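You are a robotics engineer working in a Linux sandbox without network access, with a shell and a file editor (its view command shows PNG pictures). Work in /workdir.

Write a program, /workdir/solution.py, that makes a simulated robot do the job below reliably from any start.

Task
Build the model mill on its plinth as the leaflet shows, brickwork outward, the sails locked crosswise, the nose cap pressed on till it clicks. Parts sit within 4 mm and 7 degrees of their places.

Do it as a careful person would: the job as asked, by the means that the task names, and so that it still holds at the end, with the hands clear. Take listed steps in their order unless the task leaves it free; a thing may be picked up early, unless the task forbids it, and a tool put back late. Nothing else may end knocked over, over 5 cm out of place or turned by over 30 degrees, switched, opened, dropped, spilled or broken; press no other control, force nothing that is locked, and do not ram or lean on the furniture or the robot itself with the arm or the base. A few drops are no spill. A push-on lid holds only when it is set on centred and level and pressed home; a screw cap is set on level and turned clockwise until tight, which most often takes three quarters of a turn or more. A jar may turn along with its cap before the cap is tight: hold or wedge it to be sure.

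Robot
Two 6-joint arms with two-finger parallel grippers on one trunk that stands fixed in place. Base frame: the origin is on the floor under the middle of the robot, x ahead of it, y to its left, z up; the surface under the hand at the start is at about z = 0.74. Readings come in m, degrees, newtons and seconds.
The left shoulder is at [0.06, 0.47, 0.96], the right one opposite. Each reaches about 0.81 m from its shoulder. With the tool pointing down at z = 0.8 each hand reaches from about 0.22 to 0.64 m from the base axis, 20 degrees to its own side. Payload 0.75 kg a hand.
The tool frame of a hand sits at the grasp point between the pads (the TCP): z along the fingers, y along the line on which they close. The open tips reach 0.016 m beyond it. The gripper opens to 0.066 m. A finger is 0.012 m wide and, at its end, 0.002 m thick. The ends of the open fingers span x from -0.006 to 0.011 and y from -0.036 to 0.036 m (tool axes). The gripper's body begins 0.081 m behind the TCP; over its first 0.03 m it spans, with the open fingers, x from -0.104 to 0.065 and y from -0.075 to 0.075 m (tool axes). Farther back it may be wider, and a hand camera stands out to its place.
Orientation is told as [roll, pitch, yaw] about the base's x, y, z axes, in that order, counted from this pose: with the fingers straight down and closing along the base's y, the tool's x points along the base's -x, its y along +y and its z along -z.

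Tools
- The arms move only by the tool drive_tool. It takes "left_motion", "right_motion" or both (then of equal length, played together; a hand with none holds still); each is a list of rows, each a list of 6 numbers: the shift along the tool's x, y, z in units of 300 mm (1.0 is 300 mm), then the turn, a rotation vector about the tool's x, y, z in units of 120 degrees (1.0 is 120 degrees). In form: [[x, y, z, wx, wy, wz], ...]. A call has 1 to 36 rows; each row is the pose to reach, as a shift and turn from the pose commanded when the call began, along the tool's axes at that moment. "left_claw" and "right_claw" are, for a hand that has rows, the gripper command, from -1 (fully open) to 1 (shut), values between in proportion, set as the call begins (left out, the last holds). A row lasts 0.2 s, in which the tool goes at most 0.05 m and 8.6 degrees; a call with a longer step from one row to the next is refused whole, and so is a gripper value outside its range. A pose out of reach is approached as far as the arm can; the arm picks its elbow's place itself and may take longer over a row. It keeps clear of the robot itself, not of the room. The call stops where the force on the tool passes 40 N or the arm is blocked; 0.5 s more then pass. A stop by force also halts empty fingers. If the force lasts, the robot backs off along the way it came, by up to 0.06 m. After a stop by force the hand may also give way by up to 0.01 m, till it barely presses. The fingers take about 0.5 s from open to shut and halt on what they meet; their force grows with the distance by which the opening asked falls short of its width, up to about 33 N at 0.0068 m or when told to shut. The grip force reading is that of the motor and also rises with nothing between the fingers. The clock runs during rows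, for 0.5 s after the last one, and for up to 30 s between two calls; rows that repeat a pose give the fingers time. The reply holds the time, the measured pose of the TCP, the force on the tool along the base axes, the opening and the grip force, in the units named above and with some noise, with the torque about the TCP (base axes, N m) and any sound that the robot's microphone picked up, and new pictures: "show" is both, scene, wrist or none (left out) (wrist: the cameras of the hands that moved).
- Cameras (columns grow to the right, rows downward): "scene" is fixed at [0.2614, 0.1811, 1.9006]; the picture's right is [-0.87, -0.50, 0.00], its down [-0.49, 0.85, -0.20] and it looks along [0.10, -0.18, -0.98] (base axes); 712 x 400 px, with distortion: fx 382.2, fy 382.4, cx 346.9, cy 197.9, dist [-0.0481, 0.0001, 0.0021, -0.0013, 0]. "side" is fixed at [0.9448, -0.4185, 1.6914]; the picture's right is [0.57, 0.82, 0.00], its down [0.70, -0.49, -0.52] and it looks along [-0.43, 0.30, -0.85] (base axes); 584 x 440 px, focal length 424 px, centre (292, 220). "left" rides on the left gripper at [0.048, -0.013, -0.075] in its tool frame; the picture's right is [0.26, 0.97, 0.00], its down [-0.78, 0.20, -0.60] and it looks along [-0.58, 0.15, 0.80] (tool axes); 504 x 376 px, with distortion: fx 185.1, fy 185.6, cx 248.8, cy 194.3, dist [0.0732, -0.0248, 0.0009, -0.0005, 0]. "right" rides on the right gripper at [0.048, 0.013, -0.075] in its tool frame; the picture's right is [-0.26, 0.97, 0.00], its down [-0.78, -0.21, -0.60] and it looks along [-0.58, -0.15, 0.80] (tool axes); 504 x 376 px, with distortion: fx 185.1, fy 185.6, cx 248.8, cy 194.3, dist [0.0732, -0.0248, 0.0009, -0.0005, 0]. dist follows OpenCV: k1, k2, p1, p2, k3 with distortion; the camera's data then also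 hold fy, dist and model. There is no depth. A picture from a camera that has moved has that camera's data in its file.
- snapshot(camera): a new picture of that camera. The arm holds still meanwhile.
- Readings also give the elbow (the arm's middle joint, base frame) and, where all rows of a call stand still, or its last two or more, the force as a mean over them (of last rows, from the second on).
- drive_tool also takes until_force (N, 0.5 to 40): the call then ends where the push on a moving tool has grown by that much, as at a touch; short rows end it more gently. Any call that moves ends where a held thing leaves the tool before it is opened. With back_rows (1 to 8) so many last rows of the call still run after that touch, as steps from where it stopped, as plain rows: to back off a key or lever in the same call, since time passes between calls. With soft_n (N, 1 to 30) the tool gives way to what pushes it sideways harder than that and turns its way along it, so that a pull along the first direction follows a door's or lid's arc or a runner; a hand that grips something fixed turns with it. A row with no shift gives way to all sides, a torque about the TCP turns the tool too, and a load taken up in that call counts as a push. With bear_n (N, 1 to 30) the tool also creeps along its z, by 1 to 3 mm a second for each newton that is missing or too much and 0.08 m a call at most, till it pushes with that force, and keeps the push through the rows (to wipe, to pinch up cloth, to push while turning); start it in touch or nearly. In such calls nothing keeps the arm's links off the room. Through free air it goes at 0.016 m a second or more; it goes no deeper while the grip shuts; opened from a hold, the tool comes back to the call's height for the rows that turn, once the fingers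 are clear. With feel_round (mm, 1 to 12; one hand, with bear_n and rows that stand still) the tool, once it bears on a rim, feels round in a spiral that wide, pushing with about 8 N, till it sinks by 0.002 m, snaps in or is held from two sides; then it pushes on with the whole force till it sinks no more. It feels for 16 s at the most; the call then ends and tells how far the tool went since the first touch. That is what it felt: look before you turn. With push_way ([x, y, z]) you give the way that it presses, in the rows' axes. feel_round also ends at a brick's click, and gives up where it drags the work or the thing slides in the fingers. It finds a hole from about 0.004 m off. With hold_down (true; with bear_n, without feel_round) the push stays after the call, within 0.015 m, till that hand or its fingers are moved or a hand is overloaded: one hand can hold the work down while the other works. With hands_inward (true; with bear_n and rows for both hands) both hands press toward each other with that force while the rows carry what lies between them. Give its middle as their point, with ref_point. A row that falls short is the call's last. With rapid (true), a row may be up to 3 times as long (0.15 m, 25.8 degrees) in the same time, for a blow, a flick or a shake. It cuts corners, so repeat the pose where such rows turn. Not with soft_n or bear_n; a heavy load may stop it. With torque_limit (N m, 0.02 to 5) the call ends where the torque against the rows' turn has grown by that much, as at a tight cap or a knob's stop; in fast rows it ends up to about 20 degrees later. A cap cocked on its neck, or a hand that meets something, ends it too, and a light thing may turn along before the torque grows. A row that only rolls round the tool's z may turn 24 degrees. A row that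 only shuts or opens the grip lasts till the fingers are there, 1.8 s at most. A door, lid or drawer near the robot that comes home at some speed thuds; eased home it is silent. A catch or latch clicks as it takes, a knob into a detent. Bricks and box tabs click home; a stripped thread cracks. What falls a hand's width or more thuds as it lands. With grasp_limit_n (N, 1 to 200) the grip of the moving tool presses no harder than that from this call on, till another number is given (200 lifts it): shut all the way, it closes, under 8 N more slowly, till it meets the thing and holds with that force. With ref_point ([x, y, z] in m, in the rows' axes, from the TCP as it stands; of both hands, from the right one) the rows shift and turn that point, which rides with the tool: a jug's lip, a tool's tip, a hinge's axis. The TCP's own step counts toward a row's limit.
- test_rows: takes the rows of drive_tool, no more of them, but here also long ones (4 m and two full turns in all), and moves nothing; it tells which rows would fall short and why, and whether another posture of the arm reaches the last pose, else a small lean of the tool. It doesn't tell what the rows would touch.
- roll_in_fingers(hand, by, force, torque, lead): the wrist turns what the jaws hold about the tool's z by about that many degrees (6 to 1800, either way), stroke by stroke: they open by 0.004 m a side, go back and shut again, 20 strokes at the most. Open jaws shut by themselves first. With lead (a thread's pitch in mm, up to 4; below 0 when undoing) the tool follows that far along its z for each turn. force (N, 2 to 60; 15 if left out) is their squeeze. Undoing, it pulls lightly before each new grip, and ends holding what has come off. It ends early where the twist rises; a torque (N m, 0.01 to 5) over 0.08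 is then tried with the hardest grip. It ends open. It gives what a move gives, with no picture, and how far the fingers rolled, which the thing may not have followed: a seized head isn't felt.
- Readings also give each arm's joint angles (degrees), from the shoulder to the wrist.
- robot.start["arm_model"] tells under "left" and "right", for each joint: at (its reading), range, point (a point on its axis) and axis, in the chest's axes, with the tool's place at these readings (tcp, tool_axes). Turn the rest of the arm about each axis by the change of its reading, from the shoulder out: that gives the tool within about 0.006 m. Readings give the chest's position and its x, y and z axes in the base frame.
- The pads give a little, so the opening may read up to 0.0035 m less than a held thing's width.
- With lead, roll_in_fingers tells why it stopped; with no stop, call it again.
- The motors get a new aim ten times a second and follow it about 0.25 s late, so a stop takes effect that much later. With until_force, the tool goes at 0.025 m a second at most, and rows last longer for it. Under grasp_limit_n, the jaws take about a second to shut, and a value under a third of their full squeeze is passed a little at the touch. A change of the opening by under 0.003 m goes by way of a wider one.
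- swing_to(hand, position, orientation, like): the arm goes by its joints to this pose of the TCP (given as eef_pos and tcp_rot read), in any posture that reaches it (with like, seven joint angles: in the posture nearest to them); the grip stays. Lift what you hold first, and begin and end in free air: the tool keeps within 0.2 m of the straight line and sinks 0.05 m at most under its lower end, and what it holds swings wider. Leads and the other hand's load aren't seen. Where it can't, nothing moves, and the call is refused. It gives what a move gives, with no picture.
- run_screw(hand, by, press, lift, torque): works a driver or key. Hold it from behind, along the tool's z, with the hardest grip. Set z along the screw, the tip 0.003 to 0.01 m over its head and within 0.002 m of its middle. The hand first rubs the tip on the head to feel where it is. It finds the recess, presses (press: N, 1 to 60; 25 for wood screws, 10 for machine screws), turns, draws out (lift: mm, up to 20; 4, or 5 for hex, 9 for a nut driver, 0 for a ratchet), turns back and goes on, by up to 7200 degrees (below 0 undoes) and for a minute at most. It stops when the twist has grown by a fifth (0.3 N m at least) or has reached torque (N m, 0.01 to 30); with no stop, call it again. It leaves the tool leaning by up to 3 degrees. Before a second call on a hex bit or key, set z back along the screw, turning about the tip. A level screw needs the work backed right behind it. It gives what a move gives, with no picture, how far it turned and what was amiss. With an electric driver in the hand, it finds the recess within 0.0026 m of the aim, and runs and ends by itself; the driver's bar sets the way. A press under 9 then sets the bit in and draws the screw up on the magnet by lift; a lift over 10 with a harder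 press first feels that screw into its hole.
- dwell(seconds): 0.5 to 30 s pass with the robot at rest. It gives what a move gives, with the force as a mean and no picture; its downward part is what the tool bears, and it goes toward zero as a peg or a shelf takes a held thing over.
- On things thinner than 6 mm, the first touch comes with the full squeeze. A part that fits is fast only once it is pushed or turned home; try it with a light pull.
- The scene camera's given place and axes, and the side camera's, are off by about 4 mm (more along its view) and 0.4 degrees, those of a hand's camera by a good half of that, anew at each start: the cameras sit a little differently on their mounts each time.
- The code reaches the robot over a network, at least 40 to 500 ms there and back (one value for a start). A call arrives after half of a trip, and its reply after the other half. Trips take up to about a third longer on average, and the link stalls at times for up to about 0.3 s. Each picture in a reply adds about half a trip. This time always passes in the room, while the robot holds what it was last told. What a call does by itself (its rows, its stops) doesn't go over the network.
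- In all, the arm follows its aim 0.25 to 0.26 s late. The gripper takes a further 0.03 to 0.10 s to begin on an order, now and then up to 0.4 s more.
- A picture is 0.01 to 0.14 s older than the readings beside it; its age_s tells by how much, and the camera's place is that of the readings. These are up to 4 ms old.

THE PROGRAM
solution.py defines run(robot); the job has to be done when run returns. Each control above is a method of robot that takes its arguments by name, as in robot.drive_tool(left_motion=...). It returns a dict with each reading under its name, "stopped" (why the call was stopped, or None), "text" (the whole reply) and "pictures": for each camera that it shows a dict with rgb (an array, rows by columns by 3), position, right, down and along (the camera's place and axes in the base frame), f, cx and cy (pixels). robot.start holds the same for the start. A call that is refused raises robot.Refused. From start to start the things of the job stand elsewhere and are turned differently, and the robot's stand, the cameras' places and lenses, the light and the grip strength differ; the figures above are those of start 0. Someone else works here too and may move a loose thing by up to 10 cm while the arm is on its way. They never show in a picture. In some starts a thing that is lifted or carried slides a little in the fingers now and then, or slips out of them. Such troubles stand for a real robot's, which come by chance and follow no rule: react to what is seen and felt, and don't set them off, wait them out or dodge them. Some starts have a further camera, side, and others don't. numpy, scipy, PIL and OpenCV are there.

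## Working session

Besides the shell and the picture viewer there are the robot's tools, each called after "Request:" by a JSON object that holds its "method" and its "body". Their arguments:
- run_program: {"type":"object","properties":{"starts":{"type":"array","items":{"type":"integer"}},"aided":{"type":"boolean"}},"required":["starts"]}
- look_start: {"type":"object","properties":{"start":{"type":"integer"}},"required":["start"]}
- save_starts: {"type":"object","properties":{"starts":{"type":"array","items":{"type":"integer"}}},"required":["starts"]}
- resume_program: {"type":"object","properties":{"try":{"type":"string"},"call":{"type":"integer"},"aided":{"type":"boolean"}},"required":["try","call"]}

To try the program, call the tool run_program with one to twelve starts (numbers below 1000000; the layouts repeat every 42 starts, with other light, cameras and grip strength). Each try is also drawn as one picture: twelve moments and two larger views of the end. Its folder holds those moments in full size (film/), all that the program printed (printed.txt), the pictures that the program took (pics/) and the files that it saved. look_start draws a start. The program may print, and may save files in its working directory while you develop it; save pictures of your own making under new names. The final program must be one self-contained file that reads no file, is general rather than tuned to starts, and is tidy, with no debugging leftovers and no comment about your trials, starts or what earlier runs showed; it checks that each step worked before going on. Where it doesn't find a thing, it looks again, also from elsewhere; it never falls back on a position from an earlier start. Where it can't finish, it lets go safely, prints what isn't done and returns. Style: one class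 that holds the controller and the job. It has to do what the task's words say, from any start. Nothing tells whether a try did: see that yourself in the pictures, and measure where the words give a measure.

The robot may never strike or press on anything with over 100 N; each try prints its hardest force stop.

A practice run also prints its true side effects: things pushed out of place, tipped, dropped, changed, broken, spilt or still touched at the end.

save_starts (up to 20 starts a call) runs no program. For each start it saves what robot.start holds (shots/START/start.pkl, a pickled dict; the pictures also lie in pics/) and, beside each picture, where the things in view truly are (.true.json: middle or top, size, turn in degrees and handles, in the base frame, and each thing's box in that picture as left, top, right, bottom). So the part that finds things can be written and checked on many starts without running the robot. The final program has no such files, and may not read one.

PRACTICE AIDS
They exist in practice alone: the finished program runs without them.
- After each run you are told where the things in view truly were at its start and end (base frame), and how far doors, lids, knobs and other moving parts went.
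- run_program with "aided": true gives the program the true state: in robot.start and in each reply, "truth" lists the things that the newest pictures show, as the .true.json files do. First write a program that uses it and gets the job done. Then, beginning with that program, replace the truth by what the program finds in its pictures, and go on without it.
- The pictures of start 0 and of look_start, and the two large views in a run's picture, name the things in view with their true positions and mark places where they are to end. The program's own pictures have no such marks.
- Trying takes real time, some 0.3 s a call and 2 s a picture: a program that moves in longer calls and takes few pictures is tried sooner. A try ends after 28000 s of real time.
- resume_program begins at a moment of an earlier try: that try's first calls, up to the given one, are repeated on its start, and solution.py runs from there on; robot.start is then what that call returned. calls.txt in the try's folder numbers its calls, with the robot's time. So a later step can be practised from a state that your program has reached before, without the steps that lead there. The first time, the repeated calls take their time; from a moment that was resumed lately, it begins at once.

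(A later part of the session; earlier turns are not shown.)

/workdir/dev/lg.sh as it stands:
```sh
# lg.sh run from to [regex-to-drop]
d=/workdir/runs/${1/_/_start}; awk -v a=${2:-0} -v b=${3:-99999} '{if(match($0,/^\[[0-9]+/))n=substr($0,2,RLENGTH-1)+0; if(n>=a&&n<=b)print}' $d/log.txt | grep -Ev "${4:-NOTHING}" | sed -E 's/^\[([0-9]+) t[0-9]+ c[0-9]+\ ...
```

```bash
cd /workdir && cat src/j_job.py && cat dev/exp_fan.py
```

```text
    # ------------------------------------------------------------ seating a part

    @staticmethod
    def on_shaft(step):
        return step.seat[2, 2] < 0.5

    def misfit(self, step, thing):
        """The twist from the seat to the part; a turn about the shaft counts for the light sail alone."""
        seat, frame = self.seat(step), self.where(thing)
        if self.on_shaft(step) and step.name != "light sail":
            frame = pose(frame[:3, 3], turn_onto(seat[:3, 2], frame[:3, 2]) @ seat[:3, :3])
        return twist_between(seat, frame)

    def sits(self, step, thing):
        """Whether the part is seen in its place; on the shaft it has more play."""
        self.relabel_for(step, thing)
        allowed = spread(4.2, 10) if self.on_shaft(step) else spread(3.5, 6.5)
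        fast = self.clicked or step is not self.steps[-1]
        return fast and np.linalg.norm((self.misfit(step, thing) / allowed).reshape(2, 3), axis=1).max() < 1

    def take_aim(self, work):
        """Notes where the seat is and how the part is held. A part on the shaft may be rocking the mill,
        so the seat then stays where it was, and only its turn is renewed."""
        seat, thing = self.seat(work.step), work.thing
        if self.threaded(thing):
            turned_like = seat if work.step.name == "light sail" else self.where(thing)
            seat = frames_of(work.seat[:3, 3], turned_like[:3, 1], work.seat[:3, 2])
        work.seat, work.grip = seat, inverse(thing.value)

    @staticmethod
    def seating(work, height):
        """The tool's pose that holds the part so far before its seat."""
        return work.seat @ pose(Z * height) @ work.aside @ work.grip

    def post_watcher(self, work, space):
        """Sets the other hand's camera across the working hand's line of sight, and elsewhere than at the last attempt."""
        watcher, thing, threading = self.other(work.arm), work.thing, self.on_shaft(work.step)
        point = carry(self.built["head"].value, SHAFT_TIP + 15 * MM * X) if threading else carry(work.seat, Z * thing.model.entry)
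        own, last = (unit(self.where(arm.camera)[:3, 3] - point) for arm in (work.arm, watcher))

        def dislike(ways):
            across = 2 * (ways[:, 2] - 0.3) ** 2 + 10 * (ways @ work.seat[:3, 2] + 0.35) ** 2 + 10 * (ways @ own) ** 4
            return (across if threading else self.off_broadside(thing, ways)) + 4 * (work.arm.wear > 1) * (ways @ last) ** 4

        if self.look_on(watcher, point, dislike, max(thing.model.radius, 25 * MM * threading), space):
            work.cameras.append(watcher.camera)

    def watch(self, work, cameras, touched=1.0):
        """Looks at the part and at what it is to sit on, which may have been rocked; tells whether it was seen.
        If the part seems to have slid in the fingers, their own camera has the last word."""
        thing, before = work.thing, work.thing.value
        bases = [self.built[work.step.base]] + [self.built["dark sail"] for _ in range(work.step.name == "light sail")]
        for part in self.built.values():
            self.unsettle(part, spread(0.25, 0.35) * touched * (1 + 3 * (part.freedom is THREADED)))
        self.unsettle(thing, spread(0.5, 1.2))
        views = [self.look(camera, *bases, thing) for camera in cameras]
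        if thing.holder and cameras[-1] is not work.arm.camera and apart(thing.value, before)[0] > 2.5 * MM:
            self.unsettle(thing, spread(0.5, 1.2))
            views.append(self.look(work.arm.camera, *bases, thing))
        return max(view.scores.get(thing, 0) for view in views) > SURE

    def gauge(self, work):
        """The part's misfit after a push, as seen from the side; on the shaft it takes both cameras."""
        self.watch(work, work.cameras[::-1][:1 + self.on_shaft(work.step)], 2)
        self.report("saw", work)  # DEV
        return self.misfit(work.step, work.thing)

    def push(self, work, start, end, vigour=0):
        """Moves the part from one height to the other, rubbing it to and fro so that it slips in.
        The arm yields outward as it presses, so it aims a little inward, and learns from its misses."""
        arm, threading, count = work.arm, self.on_shaft(work.step), 3 + int(abs(start - end) / (4 * MM) + 27 * vigour)
        _, outward, axis = frames_of(0 * Z, work.seat[:3, 3] - arm.shoulder, work.seat[:3, 2])[:3, :3].T
        tools = np.array([self.seating(work, height) for height in np.linspace(start, end, count)])
        self.rub(arm, shifted(tools, work.lead - 0.8 * MM * outward * max(vigour, threading)), axis, vigour)
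        self.report(f"pushed {vigour}", work)  # DEV
        miss, gain = carry(tools[-1], PINCH) - carry(arm.tool, PINCH), 0.35 * (not vigour) if threading else 0.25 * vigour
        work.lead = np.clip(work.lead + gain * (miss - axis * (miss @ axis)), -1.5 * MM, 1.5 * MM)

    def line_up(self, work, gate):
        """Holds the part just before the gate, after a look at it there."""
        self.settle(work.arm, self.seating(work, gate.height + 5 * MM), 2.5 * MM)
        self.watch(work, work.cameras)
        self.take_aim(work)
        self.settle(work.arm, self.seating(work, gate.height + 2.5 * MM), 0.8 * MM, work.seat[:3, 2])
        self.report("lined", work)  # DEV

    def pass_gate(self, work, gate):
        """Lines the part up and tries it lightly, each time a little differently, until it goes in."""
        for attempt, vigour in zip(range(8), itertools.cycle(gate.vigours)):
            work.aside = nudged(np.eye(4), self.random.normal(0, attempt * spread(0.06 * (X + Y), 0.07 * Z)))
            self.line_up(work, gate)
            aim = gate.height - gate.depth
            self.push(work, aim + 2.5 * MM if vigour else gate.height + MM, aim, vigour)
            misfit = self.gauge(work)
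            if 1.2 * MM < gate.height - misfit[2] < THROUGH:
                self.push(work, aim, aim - 3 * MM, 0.4 * vigour)
                misfit = self.gauge(work)
            level = self.on_shaft(work.step) or abs(misfit[4]) < 4 * DEG
            if gate.height - misfit[2] > THROUGH and np.linalg.norm(misfit[:2]) < 3.5 * MM and level:
                work.aside, work.lead = nudged(np.eye(4), twist_between(np.eye(4), work.aside) / 2), work.lead / 2
                return
        raise Trouble(f"the {work.step.name} does not go in")

    def press_home(self, work):
        """Slides the part on, stretch by stretch; where it sticks, the hand eases off and then rubs it on.
        On the shaft it gives up sooner, since a part that sticks there takes the tower along."""
        height, stalls, threading = self.misfit(work.step, work.thing)[2], 0, self.on_shaft(work.step)
        for _ in range(14):
            stretch = (10 if threading else 14) * MM / (1 + bool(stalls))
            self.push(work, height - MM, max(height - stretch, -(2 + stalls) * MM), 0.2 * stalls)
            height, before = self.gauge(work)[2], height
            if height < (2 + 0.5 * stalls) * MM:
                return
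            stalls = (stalls + 1) * (height > before - 3 * MM)
            if stalls:
                self.settle(work.arm, self.seating(work, height + MM), MM)
            if stalls > (2 if threading else 4):
                break
        raise Trouble(f"the {work.step.name} does not go home")

    def square_up(self, arm, step, thing):
        """Turns and shifts a part of the tower, within its play, toward where the leaflet has it."""
        frame, start, most = self.where(thing), arm.tool, spread(1.5 * (X + Y), 15 * Z)
        twist = np.clip(twist_between(frame, self.drawn_place(step)), -most, most)
        if np.abs(twist / spread(1.4, 1.2)).max() > 1:
            self.glide(arm, nudged(frame, twist) @ inverse(frame) @ start)
        for part in self.with_riders(thing) if not thing.holder else ():
            part.value = arm.tool @ inverse(start) @ part.value

    def brace(self, arm):
        """Takes hold of the head."""
        head, other = self.built["head"], self.other(arm)
        tools, widths, costs = tools_for(BRACES, 10)
        slants = np.array([0, -9, 9, -18, 18]) * DEG
        tools = np.array([makeshift(tools, widths, slant, (costs == 0) * widths * abs(np.sin(slant)) / 2) for slant in slants])
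        costs = costs + self.reach_costs(arm, head, head.value @ tools, widths, 0 * Z) + (slants[:, None] / (3 * DEG)) ** 2
        fine = np.isfinite(costs)
        if fine.any():
            balls = self.arm_balls(arm, self.postures(arm, head.value @ tools[fine]), WIDEST)
            costs[fine] += 99 * (least_gap(balls, self.arm_balls(other, other.joints, other.gap)) < 5 * MM)
        self.brace_costs = costs  # DEV
        if not costs.min() < 99:
            raise Trouble("the head cannot be held")
        best = np.unravel_index(costs.argmin(), costs.shape)
        self.close_on(arm, head, tools[best], widths[best[1]])

    def squeeze(self, arms, tools, before, after):
        """Has the hands push against each other, going from one force and common shift to the next."""
        motions = {}
        for arm, tool, sign in zip(arms, tools, (1, -1)):
            leverage = sign * tool[:3, :3] @ tool_rates(joint_frames(0, arm.joints))[:3]
            aims = [self.aim_for(arm, self.postures(arm, shifted(tool, shift)), np.tanh(force @ leverage / 0.15) * (sign > 0), sign * force)
                    for force, shift in [before + (after - before) * share for share in (0.3, 0.6, 0.9, 1, 1, 1)]]
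            if not np.isfinite(aims).all():
                raise Trouble(f"the {arm.name} arm does not reach that far")
            motions[arm] = aims
        rows = {f"{arm.name}_motion": [(twist_between(arm.commanded, aim) / spread(300, 120)).tolist() for aim in aims]
                for arm, aims in motions.items()}
        reply = self.robot.drive_tool(**rows)
        for arm in arms:
            arm.commanded = motions[arm][-1]
        self.check_move(reply, arms)

    def click(self, work):
        """Presses the cap on, harder and harder until it clicks, while the other hand takes up the push.
        If nothing is heard, a light pull shows whether it is fast."""
        arm, helper = work.arm, self.other(work.arm)
        self.settle(arm, self.seating(work, self.misfit(work.step, work.thing)[2]), MM)
        self.brace(helper)
        tools, state = [arm.tool, helper.tool], np.zeros((2, 3))
        line = unit(carry(tools[1], PINCH) - carry(tools[0], PINCH))
        for force in (2, 4, 6, 8, 10, 12, 14, 17, 20, 23, 26):
            state, before = np.array([line * force, state[1] - 0.8 * (helper.tool - tools[1])[:3, 3]]), state
            self.squeeze([arm, helper], tools, before, state)
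            self.report(f"squeeze {force} {state[1] / MM}", work)  # DEV
            if self.clicked or apart(inverse(tools[1]) @ tools[0], inverse(helper.tool) @ arm.tool)[0] > 14 * MM:
                break
        self.squeeze([arm, helper], tools, state, state / 2)
        self.squeeze([arm, helper], tools, state / 2, state * 0)
        self.report("squeeze 0", work)  # DEV
        if not self.clicked:
            self.glide(arm, self.seating(work, 14 * MM), 4 * MM)
            self.clicked = self.gauge(work)[2] < 3 * MM
            if not self.clicked:
                raise Trouble("the nose cap did not click")
        self.let_go(arm)
        self.watch(work, work.cameras[:1], 2)
        self.square_up(helper, self.step_named("head"), self.built["head"])
        self.let_go(helper)

    def fit(self, step, thing):
        """Seats a held part while the other hand's camera looks on from the side."""
        arm, model = thing.holder, thing.model
        work = Record(step=step, thing=thing, arm=arm, cameras=[arm.camera], seat=self.seat(step), aside=np.eye(4), lead=0 * Z)
        self.take_aim(work)
        arm.wear, self.clicked = arm.wear + 1, self.clicked and self.threaded(thing)
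        hover, home = (self.seating(work, height) for height in (model.entry + HOVER, 0))
        space = self.make_room(arm, [hover, home, home @ pose(-Z * STANDOFF)])
        if not self.depth_in(step, thing):
            self.travel(arm, self.postures(arm, hover))
        arm.way_back = hover
        self.post_watcher(work, space)
        self.unsettle(thing, SLACKS[1] / 2)
        self.watch(work, work.cameras[::-1])
        self.take_aim(work)
        for gate in model.gates:
            if gate.height - self.misfit(step, thing)[2] < THROUGH:
                self.pass_gate(work, gate)
        if step is self.steps[-1]:
            self.click(work)
        else:
            self.press_home(work)
            if any(later.base == step.name for later in self.steps):
                self.square_up(arm, step, thing)
            self.let_go(arm)
        self.unsettle(thing, spread(1, 1 + 2 * self.on_shaft(step)))
        seen = self.watch(work, work.cameras, 2)
        self.report("left", work)  # DEV
        if not (seen and self.sits(step, thing)):
            raise Trouble(f"the {step.name} does not sit in its place")

    # ------------------------------------------------------------ the job

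    def recover(self, trouble):
        """Draws the hands back from whatever they were at, an empty one first."""
        print(f"Trying again: {trouble}.")
        self.unsettle_mat(3)
        for part in self.built.values():
            self.unsettle(part, spread(0.4, 0.8))
        for arm in sorted(self.arms, key=lambda arm: bool(arm.load)):
            with contextlib.suppress(Trouble, self.robot.Refused):
                if arm.load and self.threaded(arm.load):
                    self.let_go(arm)
                elif arm.way_back is not None:
                    self.back_off(arm)

    def attempt(self, action, tries):
        for self.failures in range(tries):
            try:
                action()
                return True
            except (Trouble, self.robot.Refused, ValueError, cv2.error) as trouble:
                self.recover(trouble)
        return False

    def left_in_seat(self, step):
        """The part that an earlier attempt left in the step's seat, if a new look shows that it sits well."""
        for thing in self.loose_parts(step):
            if thing.known and not thing.holder and self.depth_in(step, thing):
                self.inspect(thing)
                if self.sits(step, thing):
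                    return thing
        return None

    def add(self, step):
        thing = self.left_in_seat(step)
        if not thing:
            self.look_ahead(step)
            thing = self.fetch(step)
            self.fit(step, thing)
        self.built[step.name] = thing
        thing.base, thing.freedom = self.built[step.base], THREADED if self.on_shaft(step) else 1

    def withdraw(self):
        """Lays down what is still held and takes the hands away."""
        for arm in self.arms:
            if arm.load:
                self.attempt(lambda: arm.load and self.park(arm.load), 3)
        for arm in self.arms:
            self.attempt(lambda: self.go_home(arm), 3)

    def build(self):
        if self.attempt(self.survey, 3):
            for step in self.steps:
                if not self.attempt(lambda: self.add(step), 10):
                    break
        self.withdraw()
        missing = [step.name for step in self.steps if step.name not in self.built]
        print(f"Not done: {', '.join(missing)}." if missing else "The mill is built.")
class Fan(Dev):
    def close_on(s,arm,t,tool,w,sl=0,sq=200):
        if sq<100:sq=s.sq
        super().close_on(arm,t,tool,w,sl,sq);s.say('  closed',f'{arm.gap*1e3:.1f}','sq',sq,vec(mmdeg(twist_between(t.value@tool@pose(PINCH),arm.tool@pose(PINCH)))));s.snapshot(arm.camera)
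    def rub(s,arm,*a,**k):
        super().rub(arm,*a,**k);s.snapshot(arm.camera);s.say('  gap',f'{arm.gap*1e3:.1f}')
    def job(s):
        s.sq=(5,14)[int(s.robot.start['left_eef_pos'][0]*1e4)%2]
        s.attempt(s.survey,3);save_state(s,'state0000.pkl')
        st=s.step_named('fantail');t=s.parts[s.steps.index(st)]
        s.attempt(lambda:s.park(s.arms[0].load or s.arms[1].load or s.pick_up(st,parking=True)),3)
        with s.with_mill_before(st):s.attempt(lambda:s.fetch(st),2)
def run(robot):
    b=Fan(Rec(robot));guarded(b,b.job)
```

Request:
{"method": "run_program", "body": {"starts": [22,27,28,30,37,40,110,41]}}

```text
start 22: the program ran to its end; ended at 293 s after 148 calls; force stops 0; side effects: none; picture: runs/023_start22/film.png
truly, at the start (base frame, m): door wall middle [0.42, 0.265, 0.782], turned -30.0 degrees; window wall middle [0.42, 0.165, 0.782], turned -30.0 degrees; window wall middle [0.42, 0.215, 0.782], turned -30.0 degrees; window wall middle [0.42, 0.315, 0.782], turned -30.0 degrees; doorstep block middle [0.497, 0.398, 0.763], turned 11.0 degrees; gallery deck middle [0.701, 0.31, 0.767], turned -86.0 degrees; gallery railing middle [0.43, -0.255, 0.768], turned 0.0 degrees; gallery railing middle [0.43, -0.3, 0.768], turned 0.0 degrees; gallery railing middle [0.43, -0.345, 0.768], turned 0.0 degrees; gallery railing middle [0.43, -0.39, 0.768], turned 0.0 degrees; wide storey middle [0.525, 0.258, 0.778], turned 82.0 degrees; medium storey middle [0.371, -0.076, 0.778], turned 82.0 degrees; narrow storey middle [0.567, 0.128, 0.778], turned 165.0 degrees; mill head middle [0.559, -0.15, 0.767], turned -90.0 degrees; mill roof middle [0.66, 0.06, 0.771], turned 0.0 degrees; mill fantail middle [0.66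, -0.045, 0.775], turned -90.0 degrees
truly, at the end (base frame, m): door wall middle [0.42, 0.265, 0.782], turned -30.0 degrees; window wall middle [0.42, 0.165, 0.782], turned -30.0 degrees; window wall middle [0.42, 0.215, 0.782], turned -30.0 degrees; window wall middle [0.42, 0.315, 0.782], turned -30.0 degrees; doorstep block middle [0.497, 0.398, 0.763], turned 11.0 degrees; gallery deck middle [0.701, 0.31, 0.767], turned -87.0 degrees; gallery railing middle [0.43, -0.255, 0.768], turned 0.0 degrees; gallery railing middle [0.43, -0.3, 0.768], turned 0.0 degrees; gallery railing middle [0.43, -0.345, 0.768], turned 0.0 degrees; gallery railing middle [0.43, -0.39, 0.768], turned 0.0 degrees; wide storey middle [0.525, 0.258, 0.778], turned 82.0 degrees; medium storey middle [0.371, -0.076, 0.778], turned 82.0 degrees; narrow storey middle [0.567, 0.128, 0.778], turned 165.0 degrees; mill head middle [0.558, -0.15, 0.767], turned -90.0 degrees; mill roof middle [0.66, 0.06, 0.771], turned 0.0 degrees; mill fantail middle [0.663, -0.038, 0.78], turned -87.0 degrees

start 27: the program ran to its end; ended at 301 s after 153 calls; force stops 0; side effects: none; picture: runs/023_start27/film.png
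truly, at the start (base frame, m): door wall middle [0.42, 0.365, 0.782], turned -30.0 degrees; window wall middle [0.42, 0.265, 0.782], turned -30.0 degrees; window wall middle [0.42, 0.315, 0.782], turned -30.0 degrees; window wall middle [0.42, 0.415, 0.782], turned -30.0 degrees; doorstep block middle [0.415, 0.541, 0.752], turned 127.0 degrees; gallery deck middle [0.591, 0.491, 0.768], turned 91.0 degrees; gallery railing middle [0.43, -0.155, 0.768], turned 0.0 degrees; gallery railing middle [0.43, -0.2, 0.768], turned 0.0 degrees; gallery railing middle [0.43, -0.245, 0.768], turned 0.0 degrees; gallery railing middle [0.43, -0.29, 0.768], turned 0.0 degrees; wide storey middle [0.578, 0.351, 0.778], turned 104.0 degrees; medium storey middle [0.395, -0.019, 0.778], turned 8.0 degrees; narrow storey middle [0.662, 0.251, 0.778], turned -134.0 degrees; mill head middle [0.559, -0.05, 0.767], turned -90.0 degrees; mill roof middle [0.66, 0.16, 0.771], turned 0.0 degrees; mill fantail middle [0.66, 0.055, 0.775], turned -90.0 degrees
truly, at the end (base frame, m): door wall middle [0.42, 0.365, 0.782], turned -30.0 degrees; window wall middle [0.42, 0.265, 0.782], turned -30.0 degrees; window wall middle [0.42, 0.315, 0.782], turned -30.0 degrees; window wall middle [0.42, 0.415, 0.782], turned -30.0 degrees; doorstep block middle [0.415, 0.541, 0.752], turned 127.0 degrees; gallery deck middle [0.591, 0.491, 0.768], turned 91.0 degrees; gallery railing middle [0.43, -0.155, 0.768], turned 0.0 degrees; gallery railing middle [0.43, -0.2, 0.768], turned 0.0 degrees; gallery railing middle [0.43, -0.245, 0.768], turned 0.0 degrees; gallery railing middle [0.43, -0.29, 0.768], turned 0.0 degrees; wide storey middle [0.578, 0.351, 0.778], turned 104.0 degrees; medium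 storey middle [0.395, -0.019, 0.778], turned 8.0 degrees; narrow storey middle [0.662, 0.251, 0.778], turned -134.0 degrees; mill head middle [0.559, -0.05, 0.767], turned -90.0 degrees; mill roof middle [0.66, 0.16, 0.771], turned 0.0 degrees; mill fantail middle [0.66, 0.055, 0.775], turned -90.0 degrees

start 28: the program ran to its end; ended at 397 s after 186 calls; force stops 0; side effects: none; picture: runs/023_start28/film.png
truly, at the start (base frame, m): door wall middle [0.42, 0.265, 0.782], turned -30.0 degrees; window wall middle [0.42, 0.165, 0.782], turned -30.0 degrees; window wall middle [0.42, 0.215, 0.782], turned -30.0 degrees; window wall middle [0.42, 0.315, 0.782], turned -30.0 degrees; doorstep block middle [0.459, 0.451, 0.752], turned 21.0 degrees; gallery deck middle [0.561, 0.323, 0.768], turned 155.0 degrees; gallery railing middle [0.43, -0.255, 0.768], turned 0.0 degrees; gallery railing middle [0.43, -0.3, 0.768], turned 0.0 degrees; gallery railing middle [0.43, -0.345, 0.768], turned 0.0 degrees; gallery railing middle [0.43, -0.39, 0.768], turned 0.0 degrees; wide storey middle [0.516, 0.169, 0.778], turned -69.0 degrees; medium storey middle [0.372, 0.101, 0.778], turned -103.0 degrees; narrow storey middle [0.72, 0.257, 0.767], turned 12.0 degrees; mill head middle [0.559, -0.15, 0.767], turned -90.0 degrees; mill roof middle [0.66, 0.06, 0.771], turned 0.0 degrees; mill fantail middle [0.66, -0.045, 0.775], turned -90.0 degrees
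truly, at the end (base frame, m): door wall middle [0.42, 0.265, 0.782], turned -30.0 degrees; window wall middle [0.42, 0.165, 0.782], turned -30.0 degrees; window wall middle [0.42, 0.215, 0.782], turned -30.0 degrees; window wall middle [0.42, 0.315, 0.782], turned -30.0 degrees; doorstep block middle [0.459, 0.451, 0.752], turned 21.0 degrees; gallery deck middle [0.561, 0.323, 0.768], turned 155.0 degrees; gallery railing middle [0.43, -0.255, 0.768], turned 0.0 degrees; gallery railing middle [0.43, -0.3, 0.768], turned 0.0 degrees; gallery railing middle [0.43, -0.345, 0.768], turned 0.0 degrees; gallery railing middle [0.43, -0.39, 0.768], turned 0.0 degrees; wide storey middle [0.516, 0.169, 0.778], turned -69.0 degrees; medium storey middle [0.372, 0.101, 0.778], turned -103.0 degrees; narrow storey middle [0.72, 0.257, 0.767], turned 12.0 degrees; mill head middle [0.558, -0.15, 0.767], turned -90.0 degrees; mill roof middle [0.66, 0.06, 0.771], turned 0.0 degrees; mill fantail middle [0.663, -0.04, 0.78], turned -88.0 degrees

start 30: the program ran to its end; ended at 433 s after 197 calls; force stops 0; side effects: none; picture: runs/023_start30/film.png
truly, at the start (base frame, m): door wall middle [0.42, 0.265, 0.782], turned -30.0 degrees; window wall middle [0.42, 0.165, 0.782], turned -30.0 degrees; window wall middle [0.42, 0.215, 0.782], turned -30.0 degrees; window wall middle [0.42, 0.315, 0.782], turned -30.0 degrees; doorstep block middle [0.495, 0.271, 0.763], turned 150.0 degrees; gallery deck middle [0.627, 0.336, 0.768], turned 44.0 degrees; gallery railing middle [0.43, -0.255, 0.768], turned 0.0 degrees; gallery railing middle [0.43, -0.3, 0.768], turned 0.0 degrees; gallery railing middle [0.43, -0.345, 0.768], turned 0.0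 degrees; gallery railing middle [0.43, -0.39, 0.768], turned 0.0 degrees; wide storey middle [0.64, 0.16, 0.778], turned -90.0 degrees; medium storey middle [0.518, -0.46, 0.767], turned -13.0 degrees; narrow storey middle [0.554, 0.132, 0.778], turned 119.0 degrees; mill head middle [0.559, -0.15, 0.767], turned -90.0 degrees; mill roof middle [0.66, 0.06, 0.771], turned 0.0 degrees; mill fantail middle [0.66, -0.045, 0.775], turned -90.0 degrees
truly, at the end (base frame, m): door wall middle [0.42, 0.265, 0.782], turned -30.0 degrees; window wall middle [0.42, 0.165, 0.782], turned -30.0 degrees; window wall middle [0.42, 0.215, 0.782], turned -30.0 degrees; window wall middle [0.42, 0.315, 0.782], turned -30.0 degrees; doorstep block middle [0.495, 0.271, 0.763], turned 150.0 degrees; gallery deck middle [0.627, 0.336, 0.768], turned 44.0 degrees; gallery railing middle [0.43, -0.255, 0.768], turned 0.0 degrees; gallery railing middle [0.43, -0.3, 0.768], turned 0.0 degrees; gallery railing middle [0.43, -0.345, 0.768], turned 0.0 degrees; gallery railing middle [0.43, -0.39, 0.768], turned 0.0 degrees; wide storey middle [0.64, 0.16, 0.778], turned -90.0 degrees; medium storey middle [0.518, -0.46, 0.767], turned -13.0 degrees; narrow storey middle [0.554, 0.132, 0.778], turned 119.0 degrees; mill head middle [0.558, -0.15, 0.767], turned -90.0 degrees; mill roof middle [0.66, 0.06, 0.771], turned 0.0 degrees; mill fantail middle [0.66, -0.045, 0.775], turned -90.0 degrees

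start 37: the program ran to its end; ended at 336 s after 162 calls; force stops 0; side effects: none; picture: runs/023_start37/film.png
truly, at the start (base frame, m): door wall middle [0.42, 0.265, 0.782], turned -30.0 degrees; window wall middle [0.42, 0.165, 0.782], turned -30.0 degrees; window wall middle [0.42, 0.215, 0.782], turned -30.0 degrees; window wall middle [0.42, 0.315, 0.782], turned -30.0 degrees; doorstep block middle [0.373, 0.451, 0.752], turned 22.0 degrees; gallery deck middle [0.596, 0.341, 0.768], turned 66.0 degrees; gallery railing middle [0.43, -0.255, 0.768], turned 0.0 degrees; gallery railing middle [0.43, -0.3, 0.768], turned 0.0 degrees; gallery railing middle [0.43, -0.345, 0.768], turned 0.0 degrees; gallery railing middle [0.43, -0.39, 0.768], turned 0.0 degrees; wide storey middle [0.585, 0.145, 0.778], turned -139.0 degrees; medium storey middle [0.417, -0.089, 0.778], turned -11.0 degrees; narrow storey middle [0.495, 0.179, 0.778], turned -16.0 degrees; mill head middle [0.559, -0.15, 0.767], turned -90.0 degrees; mill roof middle [0.653, 0.015, 0.771], turned -83.0 degrees; mill fantail middle [0.66, -0.045, 0.775], turned -90.0 degrees
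truly, at the end (base frame, m): door wall middle [0.42, 0.265, 0.782], turned -30.0 degrees; window wall middle [0.42, 0.165, 0.782], turned -30.0 degrees; window wall middle [0.42, 0.215, 0.782], turned -30.0 degrees; window wall middle [0.42, 0.315, 0.782], turned -30.0 degrees; doorstep block middle [0.373, 0.451, 0.752], turned 22.0 degrees; gallery deck middle [0.596, 0.341, 0.768], turned 66.0 degrees; gallery railing middle [0.43, -0.255, 0.768], turned 0.0 degrees; gallery railing middle [0.43, -0.3, 0.768], turned 0.0 degrees; gallery railing middle [0.43, -0.345, 0.768], turned 0.0 degrees; gallery railing middle [0.43, -0.39, 0.768], turned 0.0 degrees; wide storey middle [0.585, 0.145, 0.778], turned -139.0 degrees; medium storey middle [0.417, -0.089, 0.778], turned -11.0 degrees; narrow storey middle [0.495, 0.179, 0.778], turned -16.0 degrees; mill head middle [0.558, -0.15, 0.767], turned -90.0 degrees; mill roof middle [0.653, 0.015, 0.771], turned -83.0 degrees; mill fantail middle [0.66, -0.045, 0.775], turned -90.0 degrees

start 40: the program ran to its end; ended at 366 s after 171 calls; force stops 0; side effects: none; picture: runs/023_start40/film.png
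truly, at the start (base frame, m): door wall middle [0.42, 0.265, 0.782], turned -30.0 degrees; window wall middle [0.42, 0.165, 0.782], turned -30.0 degrees; window wall middle [0.42, 0.215, 0.782], turned -30.0 degrees; window wall middle [0.42, 0.315, 0.782], turned -30.0 degrees; doorstep block middle [0.333, 0.356, 0.751], turned -67.0 degrees; gallery deck middle [0.562, 0.34, 0.768], turned 124.0 degrees; gallery railing middle [0.43, -0.255, 0.768], turned 0.0 degrees; gallery railing middle [0.43, -0.3, 0.768], turned 0.0 degrees; gallery railing middle [0.43, -0.345, 0.768], turned 0.0 degrees; gallery railing middle [0.43, -0.39, 0.768], turned 0.0 degrees; wide storey middle [0.627, 0.122, 0.778], turned 152.0 degrees; medium storey middle [0.657, -0.357, 0.778], turned 159.0 degrees; narrow storey middle [0.54, 0.16, 0.778], turned -90.0 degrees; mill head middle [0.559, -0.15, 0.767], turned -90.0 degrees; mill roof middle [0.728, -0.271, 0.759], turned -108.0 degrees; mill fantail middle [0.66, -0.045, 0.775], turned -90.0 degrees
truly, at the end (base frame, m): door wall middle [0.42, 0.265, 0.782], turned -30.0 degrees; window wall middle [0.42, 0.165, 0.782], turned -30.0 degrees; window wall middle [0.42, 0.215, 0.782], turned -30.0 degrees; window wall middle [0.42, 0.315, 0.782], turned -30.0 degrees; doorstep block middle [0.333, 0.356, 0.751], turned -67.0 degrees; gallery deck middle [0.562, 0.34, 0.768], turned 124.0 degrees; gallery railing middle [0.43, -0.255, 0.768], turned 0.0 degrees; gallery railing middle [0.43, -0.3, 0.768], turned 0.0 degrees; gallery railing middle [0.43, -0.345, 0.768], turned 0.0 degrees; gallery railing middle [0.43, -0.39, 0.768], turned 0.0 degrees; wide storey middle [0.627, 0.122, 0.778], turned 152.0 degrees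; medium storey middle [0.657, -0.357, 0.778], turned 159.0 degrees; narrow storey middle [0.54, 0.16, 0.778], turned -90.0 degrees; mill head middle [0.559, -0.15, 0.767], turned -90.0 degrees; mill roof middle [0.728, -0.271, 0.759], turned -108.0 degrees; mill fantail middle [0.679, -0.028, 0.76], turned -20.0 degrees

start 110: the program ran to its end; ended at 227 s after 125 calls; force stops 0; side effects: none; picture: runs/023_start110/film.png
truly, at the start (base frame, m): door wall middle [0.42, 0.265, 0.782], turned -30.0 degrees; window wall middle [0.42, 0.165, 0.782], turned -30.0 degrees; window wall middle [0.42, 0.215, 0.782], turned -30.0 degrees; window wall middle [0.42, 0.315, 0.782], turned -30.0 degrees; doorstep block middle [0.363, 0.443, 0.752], turned 51.0 degrees; gallery deck middle [0.645, 0.314, 0.768], turned 98.0 degrees; gallery railing middle [0.43, -0.255, 0.768], turned 0.0 degrees; gallery railing middle [0.43, -0.3, 0.768], turned 0.0 degrees; gallery railing middle [0.43, -0.345, 0.768], turned 0.0 degrees; gallery railing middle [0.43, -0.39, 0.768], turned 0.0 degrees; wide storey middle [0.616, 0.159, 0.778], turned 89.0 degrees; medium storey middle [0.485, -0.211, 0.778], turned 175.0 degrees; narrow storey middle [0.405, -0.065, 0.778], turned 81.0 degrees; mill head middle [0.559, -0.15, 0.767], turned -90.0 degrees; mill roof middle [0.66, 0.06, 0.771], turned 0.0 degrees; mill fantail middle [0.66, -0.045, 0.775], turned -90.0 degrees
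truly, at the end (base frame, m): door wall middle [0.42, 0.265, 0.782], turned -30.0 degrees; window wall middle [0.42, 0.165, 0.782], turned -30.0 degrees; window wall middle [0.42, 0.215, 0.782], turned -30.0 degrees; window wall middle [0.42, 0.315, 0.782], turned -30.0 degrees; doorstep block middle [0.363, 0.443, 0.752], turned 51.0 degrees; gallery deck middle [0.645, 0.314, 0.768], turned 98.0 degrees; gallery railing middle [0.43, -0.255, 0.768], turned 0.0 degrees; gallery railing middle [0.43, -0.3, 0.768], turned 0.0 degrees; gallery railing middle [0.43, -0.345, 0.768], turned 0.0 degrees; gallery railing middle [0.43, -0.39, 0.768], turned 0.0 degrees; wide storey middle [0.616, 0.159, 0.778], turned 89.0 degrees; medium storey middle [0.485, -0.211, 0.778], turned 175.0 degrees; narrow storey middle [0.405, -0.065, 0.778], turned 81.0 degrees; mill head middle [0.559, -0.15, 0.767], turned -90.0 degrees; mill roof middle [0.66, 0.06, 0.771], turned 0.0 degrees; mill fantail middle [0.66, -0.045, 0.775], turned -91.0 degrees

start 41: the program ran to its end; ended at 232 s after 115 calls; force stops 0; side effects: tm fantail is still touched; picture: runs/023_start41/film.png
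truly, at the start (base frame, m): door wall middle [0.37, 0.365, 0.782], turned -30.0 degrees; window wall middle [0.37, 0.265, 0.782], turned -30.0 degrees; window wall middle [0.37, 0.315, 0.782], turned -30.0 degrees; window wall middle [0.37, 0.415, 0.782], turned -30.0 degrees; doorstep block middle [0.495, 0.32, 0.763], turned -64.0 degrees; gallery deck middle [0.555, 0.484, 0.768], turned -34.0 degrees; gallery railing middle [0.38, -0.155, 0.768], turned 0.0 degrees; gallery railing middle [0.38, -0.2, 0.768], turned 0.0 degrees; gallery railing middle [0.38, -0.245, 0.768], turned 0.0 degrees; gallery railing middle [0.38, -0.29, 0.768], turned 0.0 degrees; wide storey middle [0.589, 0.337, 0.778], turned 54.0 degrees; medium storey middle [0.595, -0.299, 0.778], turned 84.0 degrees; narrow storey middle [0.515, 0.232, 0.778], turned 15.0 degrees; mill head middle [0.509, -0.05, 0.767], turned -90.0 degrees; mill roof middle [0.618, 0.209, 0.771], turned -156.0 degrees; mill fantail middle [0.61, 0.055, 0.775], turned -90.0 degrees
truly, at the end (base frame, m): door wall middle [0.37, 0.365, 0.782], turned -30.0 degrees; window wall middle [0.37, 0.265, 0.782], turned -30.0 degrees; window wall middle [0.37, 0.315, 0.782], turned -30.0 degrees; window wall middle [0.37, 0.415, 0.782], turned -30.0 degrees; doorstep block middle [0.495, 0.32, 0.763], turned -64.0 degrees; gallery deck middle [0.555, 0.484, 0.768], turned -34.0 degrees; gallery railing middle [0.38, -0.155, 0.768], turned 0.0 degrees; gallery railing middle [0.38, -0.2, 0.768], turned 0.0 degrees; gallery railing middle [0.38, -0.245, 0.768], turned 0.0 degrees; gallery railing middle [0.38, -0.29, 0.768], turned 0.0 degrees; wide storey middle [0.589, 0.337, 0.778], turned 54.0 degrees;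 medium storey middle [0.595, -0.299, 0.778], turned 84.0 degrees; narrow storey middle [0.515, 0.232, 0.778], turned 15.0 degrees; mill head middle [0.509, -0.05, 0.767], turned -90.0 degrees; mill roof middle [0.618, 0.209, 0.771], turned -156.0 degrees; mill fantail middle [0.346, 0.056, 0.783], turned 136.0 degrees
```

```bash
cd /workdir; for s in 22 27 28 30 37 40 110 41; do echo "=== $s"; cp runs/023_start$s/state0000.pkl tmp/sv$s.pkl 2>/dev/null; grep -E "TROUBLE|closed|drawn|  gap|took|pick|END|change" runs/023_start$s/log.txt | cut -c1-170; done
```

```text
=== 22
[82 t165 c47]  took gap 14.0 14.0 
[82 t165 c47] TROUBLE the fingers missed the fantail take/take/close_on/close_on
[98 t198 c50]  took gap 15.0 15.0 
[98 t198 c50] TROUBLE the fingers missed the fantail take/take/close_on/close_on
[115 t228 c54]  took gap 15.1 15.1 
[115 t228 c54] TROUBLE the fingers missed the fantail take/take/close_on/close_on
[131 t262 c58]   closed 8.2 sq 5 [-0.3 0.3 -0.1 -0.1 -0.2 -0.2]
[134 t268 c59]   gap 5.9
[134 t268 c59]   drawn 0.7 [-0.38 -1.19 11.62]
[135 t270 c59]  took gap 8.2 0.1 
[135 t270 c59] TROUBLE the fantail left the right hand pick_up/take/take/draw_out/glide/follow/send/check_move
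[148 t293 c63] TROUBLE no grasp was found for the fantail pick_up/choose_pick
[148 t293 c63] END 0 plinth 266
=== 27
[83 t164 c52]   closed 9.8 sq 5 [2.4 0.2 -0.3 0.0 0.2 0.2]
[86 t170 c52]   gap 6.1
[86 t170 c52]   drawn 0.7 [1.02 2.19 7.69]
[87 t172 c52]  took gap 9.8 0.0 
[87 t172 c52] TROUBLE the fantail left the left hand take/take/draw_out/rub/rub/follow/send/check_move
[108 t209 c56]   closed 9.8 sq 5 [2.2 -1.0 -0.7 -0.2 0.2 0.4]
[110 t212 c56]  took gap 9.8 0.0 
[110 t212 c56] TROUBLE the fantail left the left hand take/take/draw_out/rub/rub/follow/send/check_move
[133 t252 c60]   closed 10.2 sq 5 [0.3 -0.3 -0.4 -0.0 0.2 0.4]
[136 t257 c60]   gap 10.2
[136 t257 c60]   drawn 0.7 [-2.2   2.03  2.31]
[137 t261 c60]  took gap 10.2 0.0 
[137 t261 c60] TROUBLE the fantail left the left hand take/take/draw_out/rub/rub/follow/send/check_move
[153 t301 c68] TROUBLE no grasp was found for the fantail pick_up/choose_pick
[153 t301 c70] TROUBLE no grasp was found for the fantail pick_up/choose_pick
[153 t301 c70] END 0 plinth 266
=== 28
[94 t205 c74]  took gap 14.0 14.0 
[94 t205 c74] TROUBLE the fingers missed the fantail take/take/close_on/close_on
[113 t240 c77]   closed 10.5 sq 14 [-0.7 -1.3 -0.6 0.2 -0.0 0.0]
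[116 t246 c77]   gap 9.6
[116 t246 c77]   drawn 0.7 [-2.74 -0.88  2.3 ]
[118 t252 c78]   gap 8.9
[118 t252 c78]   drawn 1 [-2.43 -1.09  5.81]
[119 t254 c78]  took gap 10.5 0.0 
[119 t254 c78] TROUBLE the fantail left the right hand take/take/draw_out/rub/rub/follow/send/check_move
[148 t313 c82]  took gap 13.8 13.8 
[148 t313 c82] TROUBLE the fingers missed the fantail take/take/close_on/close_on
[169 t354 c88]   closed 7.7 sq 14 [0.1 1.1 -0.3 -0.2 0.3 -0.6]
[172 t359 c88]   gap 5.9
[172 t359 c88]   drawn 0.7 [-0.84 -3.82  3.85]
[173 t365 c88]  took gap 7.7 0.0 
[173 t365 c88] TROUBLE the fantail left the right hand pick_up/take/take/draw_out/rub/rub/follow/send/check_move
[186 t396 c100] TROUBLE no grasp was found for the fantail pick_up/choose_pick
[186 t396 c100] END 0 plinth 268
=== 30
[89 t204 c81]   closed 9.6 sq 5 [-3.0 -1.9 -1.7 0.4 -0.6 -0.2]
[91 t207 c82]  took gap 9.6 0.2 
[91 t207 c82] TROUBLE the fantail left the right hand take/take/draw_out/rub/rub/follow/send/check_move
[114 t256 c86]   closed 10.8 sq 5 [-0.6 -0.8 -1.0 -0.2 -0.5 0.3]
[116 t260 c86]  took gap 10.8 0.0 
[116 t260 c86] TROUBLE the fantail left the right hand take/take/draw_out/rub/rub/follow/send/check_move
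[141 t310 c91]   closed 11.1 sq 5 [3.1 0.7 1.0 0.1 0.1 0.2]
[143 t316 c91]  took gap 11.1 0.1 
[143 t316 c91] TROUBLE the fantail left the right hand take/take/draw_out/rub/rub/follow/send/check_move
[164 t365 c97]   closed 8.9 sq 5 [0.4 -0.7 0.0 -0.1 -0.2 -0.4]
[166 t368 c97]  took gap 8.9 0.1 
[166 t368 c97] TROUBLE the fantail left the right hand pick_up/take/take/draw_out/rub/rub/follow/send/check_move
[195 t430 c103]   closed 8.1 sq 5 [-1.4 -0.7 -0.5 -0.1 -0.2 -0.7]
[197 t433 c103]  took gap 8.1 0.0 
[197 t433 c103] TROUBLE the fantail left the right hand pick_up/take/take/draw_out/rub/rub/follow/send/check_move
[197 t433 c103] END 0 plinth 273
=== 37
[82 t175 c61]  took gap 12.9 12.9 
[82 t175 c61] TROUBLE the fingers missed the fantail take/take/close_on/close_on
[97 t209 c64]  took gap 14.7 14.7 
[97 t209 c64] TROUBLE the fingers missed the fantail take/take/close_on/close_on
[115 t247 c67]  took gap 13.7 13.7 
[115 t247 c67] TROUBLE the fingers missed the fantail take/take/close_on/close_on
[133 t286 c72]   closed 7.3 sq 14 [-1.1 -0.9 -0.6 0.2 -0.1 -0.5]
[135 t288 c72]  took gap 7.3 0.0 
[135 t288 c72] TROUBLE the fantail left the right hand pick_up/take/take/draw_out/rub/rub/follow/send/check_move
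[160 t332 c76]   closed 7.9 sq 14 [0.1 -1.1 -0.3 0.2 -0.1 -0.5]
[162 t336 c76]  took gap 7.9 0.0 
[162 t336 c76] TROUBLE the fantail left the right hand pick_up/take/take/draw_out/rub/rub/follow/send/check_move
[162 t336 c76] END 0 plinth 260
=== 40
[102 t226 c108]  took gap 15.0 15.0 
[102 t226 c108] TROUBLE the fingers missed the fantail take/take/close_on/close_on
[118 t256 c111]  took gap 16.3 16.3 
[118 t256 c111] TROUBLE the fingers missed the fantail take/take/close_on/close_on
[135 t288 c115]  took gap 15.7 15.7 
[135 t288 c115] TROUBLE the fingers missed the fantail take/take/close_on/close_on
[153 t321 c119]   closed 7.1 sq 5 [-0.1 -0.1 0.0 -0.1 -0.0 -0.4]
[156 t326 c119]   gap 6.5
[156 t326 c119]   drawn 0.7 [-2.  -2.   2.6]
[158 t333 c119]   gap 6.0
[158 t333 c119]   drawn 1 [-1.4  -1.41  7.13]
[159 t339 c119]  took gap 7.1 1.0 [-0.1 -0.1 0.0 -0.1 -0.0 -0.4]
[159 t339 c119] TROUBLE stopped in row 28 (right hand): the held thing left the tool; the commanded pose is now the measured one pick_up/take/take/draw_out/rub/rub/follow
[159 t339 c120]  change pass [-113.4 -106.9 87.7] up [0.4 -0.0 0.9]
[169 t362 c121]  took gap 7.1 17.0 
[169 t362 c121] TROUBLE the fantail is not where the hand is change_grasp/change_grasp/take/take/close_on/close_on
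[171 t366 c121] END 0 plinth 282
=== 110
[81 t150 c64]  took gap 19.0 19.0 
[81 t150 c64] TROUBLE the fingers missed the fantail take/take/close_on/close_on
[103 t183 c67]  took gap 15.0 15.0 
[103 t183 c67] TROUBLE the fingers missed the fantail take/take/close_on/close_on
[119 t215 c71]  took gap 14.5 14.5 
[119 t215 c71] TROUBLE the fingers missed the fantail take/take/close_on/close_on
[125 t227 c74] TROUBLE no grasp was found for the fantail pick_up/choose_pick
[125 t227 c75] TROUBLE no grasp was found for the fantail pick_up/choose_pick
[125 t227 c75] END 0 plinth 267
=== 41
[84 t171 c67]   closed 36.3 sq 200 [-1.4 2.0 -0.5 -0.2 0.0 -0.0]
[87 t173 c67]   gap 36.3
[87 t173 c67]   drawn 0 [ 0.23  0.57 12.71]
[89 t175 c67]  took gap 36.3 36.3 [-0.2 0.4 1.7 -4.6 0.6 1.6]
[89 t175 c68]  change lay [-120.6 -25.7 5.7] up [0.0 0.9 0.3]
[112 t228 c78]   closed 35.9 sq 200 [-0.8 1.8 -0.9 -0.2 -0.3 -0.3]
[115 t231 c78]  took gap 35.9 35.9 [-1.2 -0.0 0.5 -0.2 -0.2 0.2]
[115 t231 c78] END 0 plinth 264
```

```bash
cd /workdir; cat dev/show.py; bash dev/lg.sh 023_22 70 135 'XXXX' | cut -c1-200
```

```text
# show.py run n[:x,y,w,h,scale][o] ...   raw pictures (o: overlay) of call numbers
import sys,pickle,cv2,numpy as np,glob
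d=glob.glob('/workdir/runs/'+sys.argv[1].replace('_','_start'))[0];f=open(d+'/calls.pkl','rb');L=[]
while 1:
    try:c=pickle.load(f)
    except Exception:break
    if isinstance(c[2],dict):L.append(c)
n0=L[0][1].get('n',0)
I=[]
for a in sys.argv[2:]:
    o=a.endswith('o');a=a.rstrip('o');n,*c=a.split(':');n=int(n)
    im=cv2.imread(f'{d}/ov/{n:04d}.jpg') if o else (255*(cv2.imdecode(list(L[n-n0][2]['pictures'].values())[0]['rgb'],1)[...,::-1]/255)**.8).astype(np.uint8);k=2 if o else 1
    x,y,w,h,s=map(float,c[0].split(',')) if c else (0,0,im.shape[1]/k,im.shape[0]/k,1)
    im=cv2.resize(im[int(y*k):int((y+h)*k),int(x*k):int((x+w)*k)],None,fx=s/k,fy=s/k,interpolation=cv2.INTER_CUBIC if s>k else cv2.INTER_AREA);cv2.putText(im,str(n),(3,14),0,.5,(0,255,255),1);I.append(im)
h=max(i.shape[0] for i in I);w=max(i.shape[1] for i in I);cols=min(len(I),max(1,1520//w));O=np.zeros((h*-(-len(I)//cols),w*cols,3),np.uint8)
for k,i in enumerate(I):O[k//cols*h:k//cols*h+i.shape[0],k%cols*w:k%cols*w+i.shape[1]]=i
cv2.imwrite('/workdir/tmp/a.png',O)
71 look s
71 look s
71 look l
71 look l
71 look l
71 look l
71 look l
71 look l
71 look l
71 look l
71 look l
71 look r
71 look r
71 look r
71 look r
71 look r
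71 look r
71 look r
71 look r
71 look r
71 SURVEY medistor:0.70
71 take right fantail cost 21.7 w 4 slant -36 at [.3 -1.9 30.3] dir [.6 -.5 -.6]
75 look r fant:.82
77 look r fant:.77
81 look r fant:.69
82 took gap 14 14 
82 TROUBLE the fingers missed the fantail take/take/close_on/close_on
86 look r
89 look r
89 look r fant:.81
89 look r fant:.88
89 inspect fantail .91 [-.4 0 .3 -.2 .6 -.5] at [134.7 -40.6 25] up [0 0 1]
89 take right fantail cost 21.6 w 4 slant -36 at [.3 -1.9 30.3] dir [.6 -.5 -.6]
93 look r fant:.79
95 look r fant:.76
97 look r fant:.70
98 took gap 15 15 
98 TROUBLE the fingers missed the fantail take/take/close_on/close_on
102 look r
104 look r
104 look r fant:.83
104 look r fant:.84
104 inspect fantail .88 [-.4 .2 -.1 .2 .6 .1] at [134.4 -40.4 24.5] up [0 0 1]
104 take right fantail cost 22.9 w 4 slant -36 at [.3 -1.9 30.3] dir [.6 -.5 -.6]
107 look r fant:.79
110 look r fant:.77
113 look r fant:.68
115 took gap 15.1 15.1 
115 TROUBLE the fingers missed the fantail take/take/close_on/close_on
119 look r
122 look r
122 look r fant:.81
122 look r fant:.87
122 inspect fantail .91 [.1 -.3 .4 -.6 -1.3 .2] at [134.6 -40.4 25] up [0 0 1]
122 take right fantail cost 35.3 w 4 slant -27 at [-12.8 .2 22.2] dir [.7 -.4 -.6]
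126 look r fant:.78
128 look r fant:.73
130 look r fant:.77
131 closed 8.2 sq 5 [-.3 .3 -.1 -.1 -.2 -.2]
134 gap 5.9
134 drawn .7 [-.38 -1.19 11.62]
135 took gap 8.2 .1 
135 TROUBLE the fantail left the right hand pick_up/take/take/draw_out/glide/follow/send/check_move
135 search fantail
```

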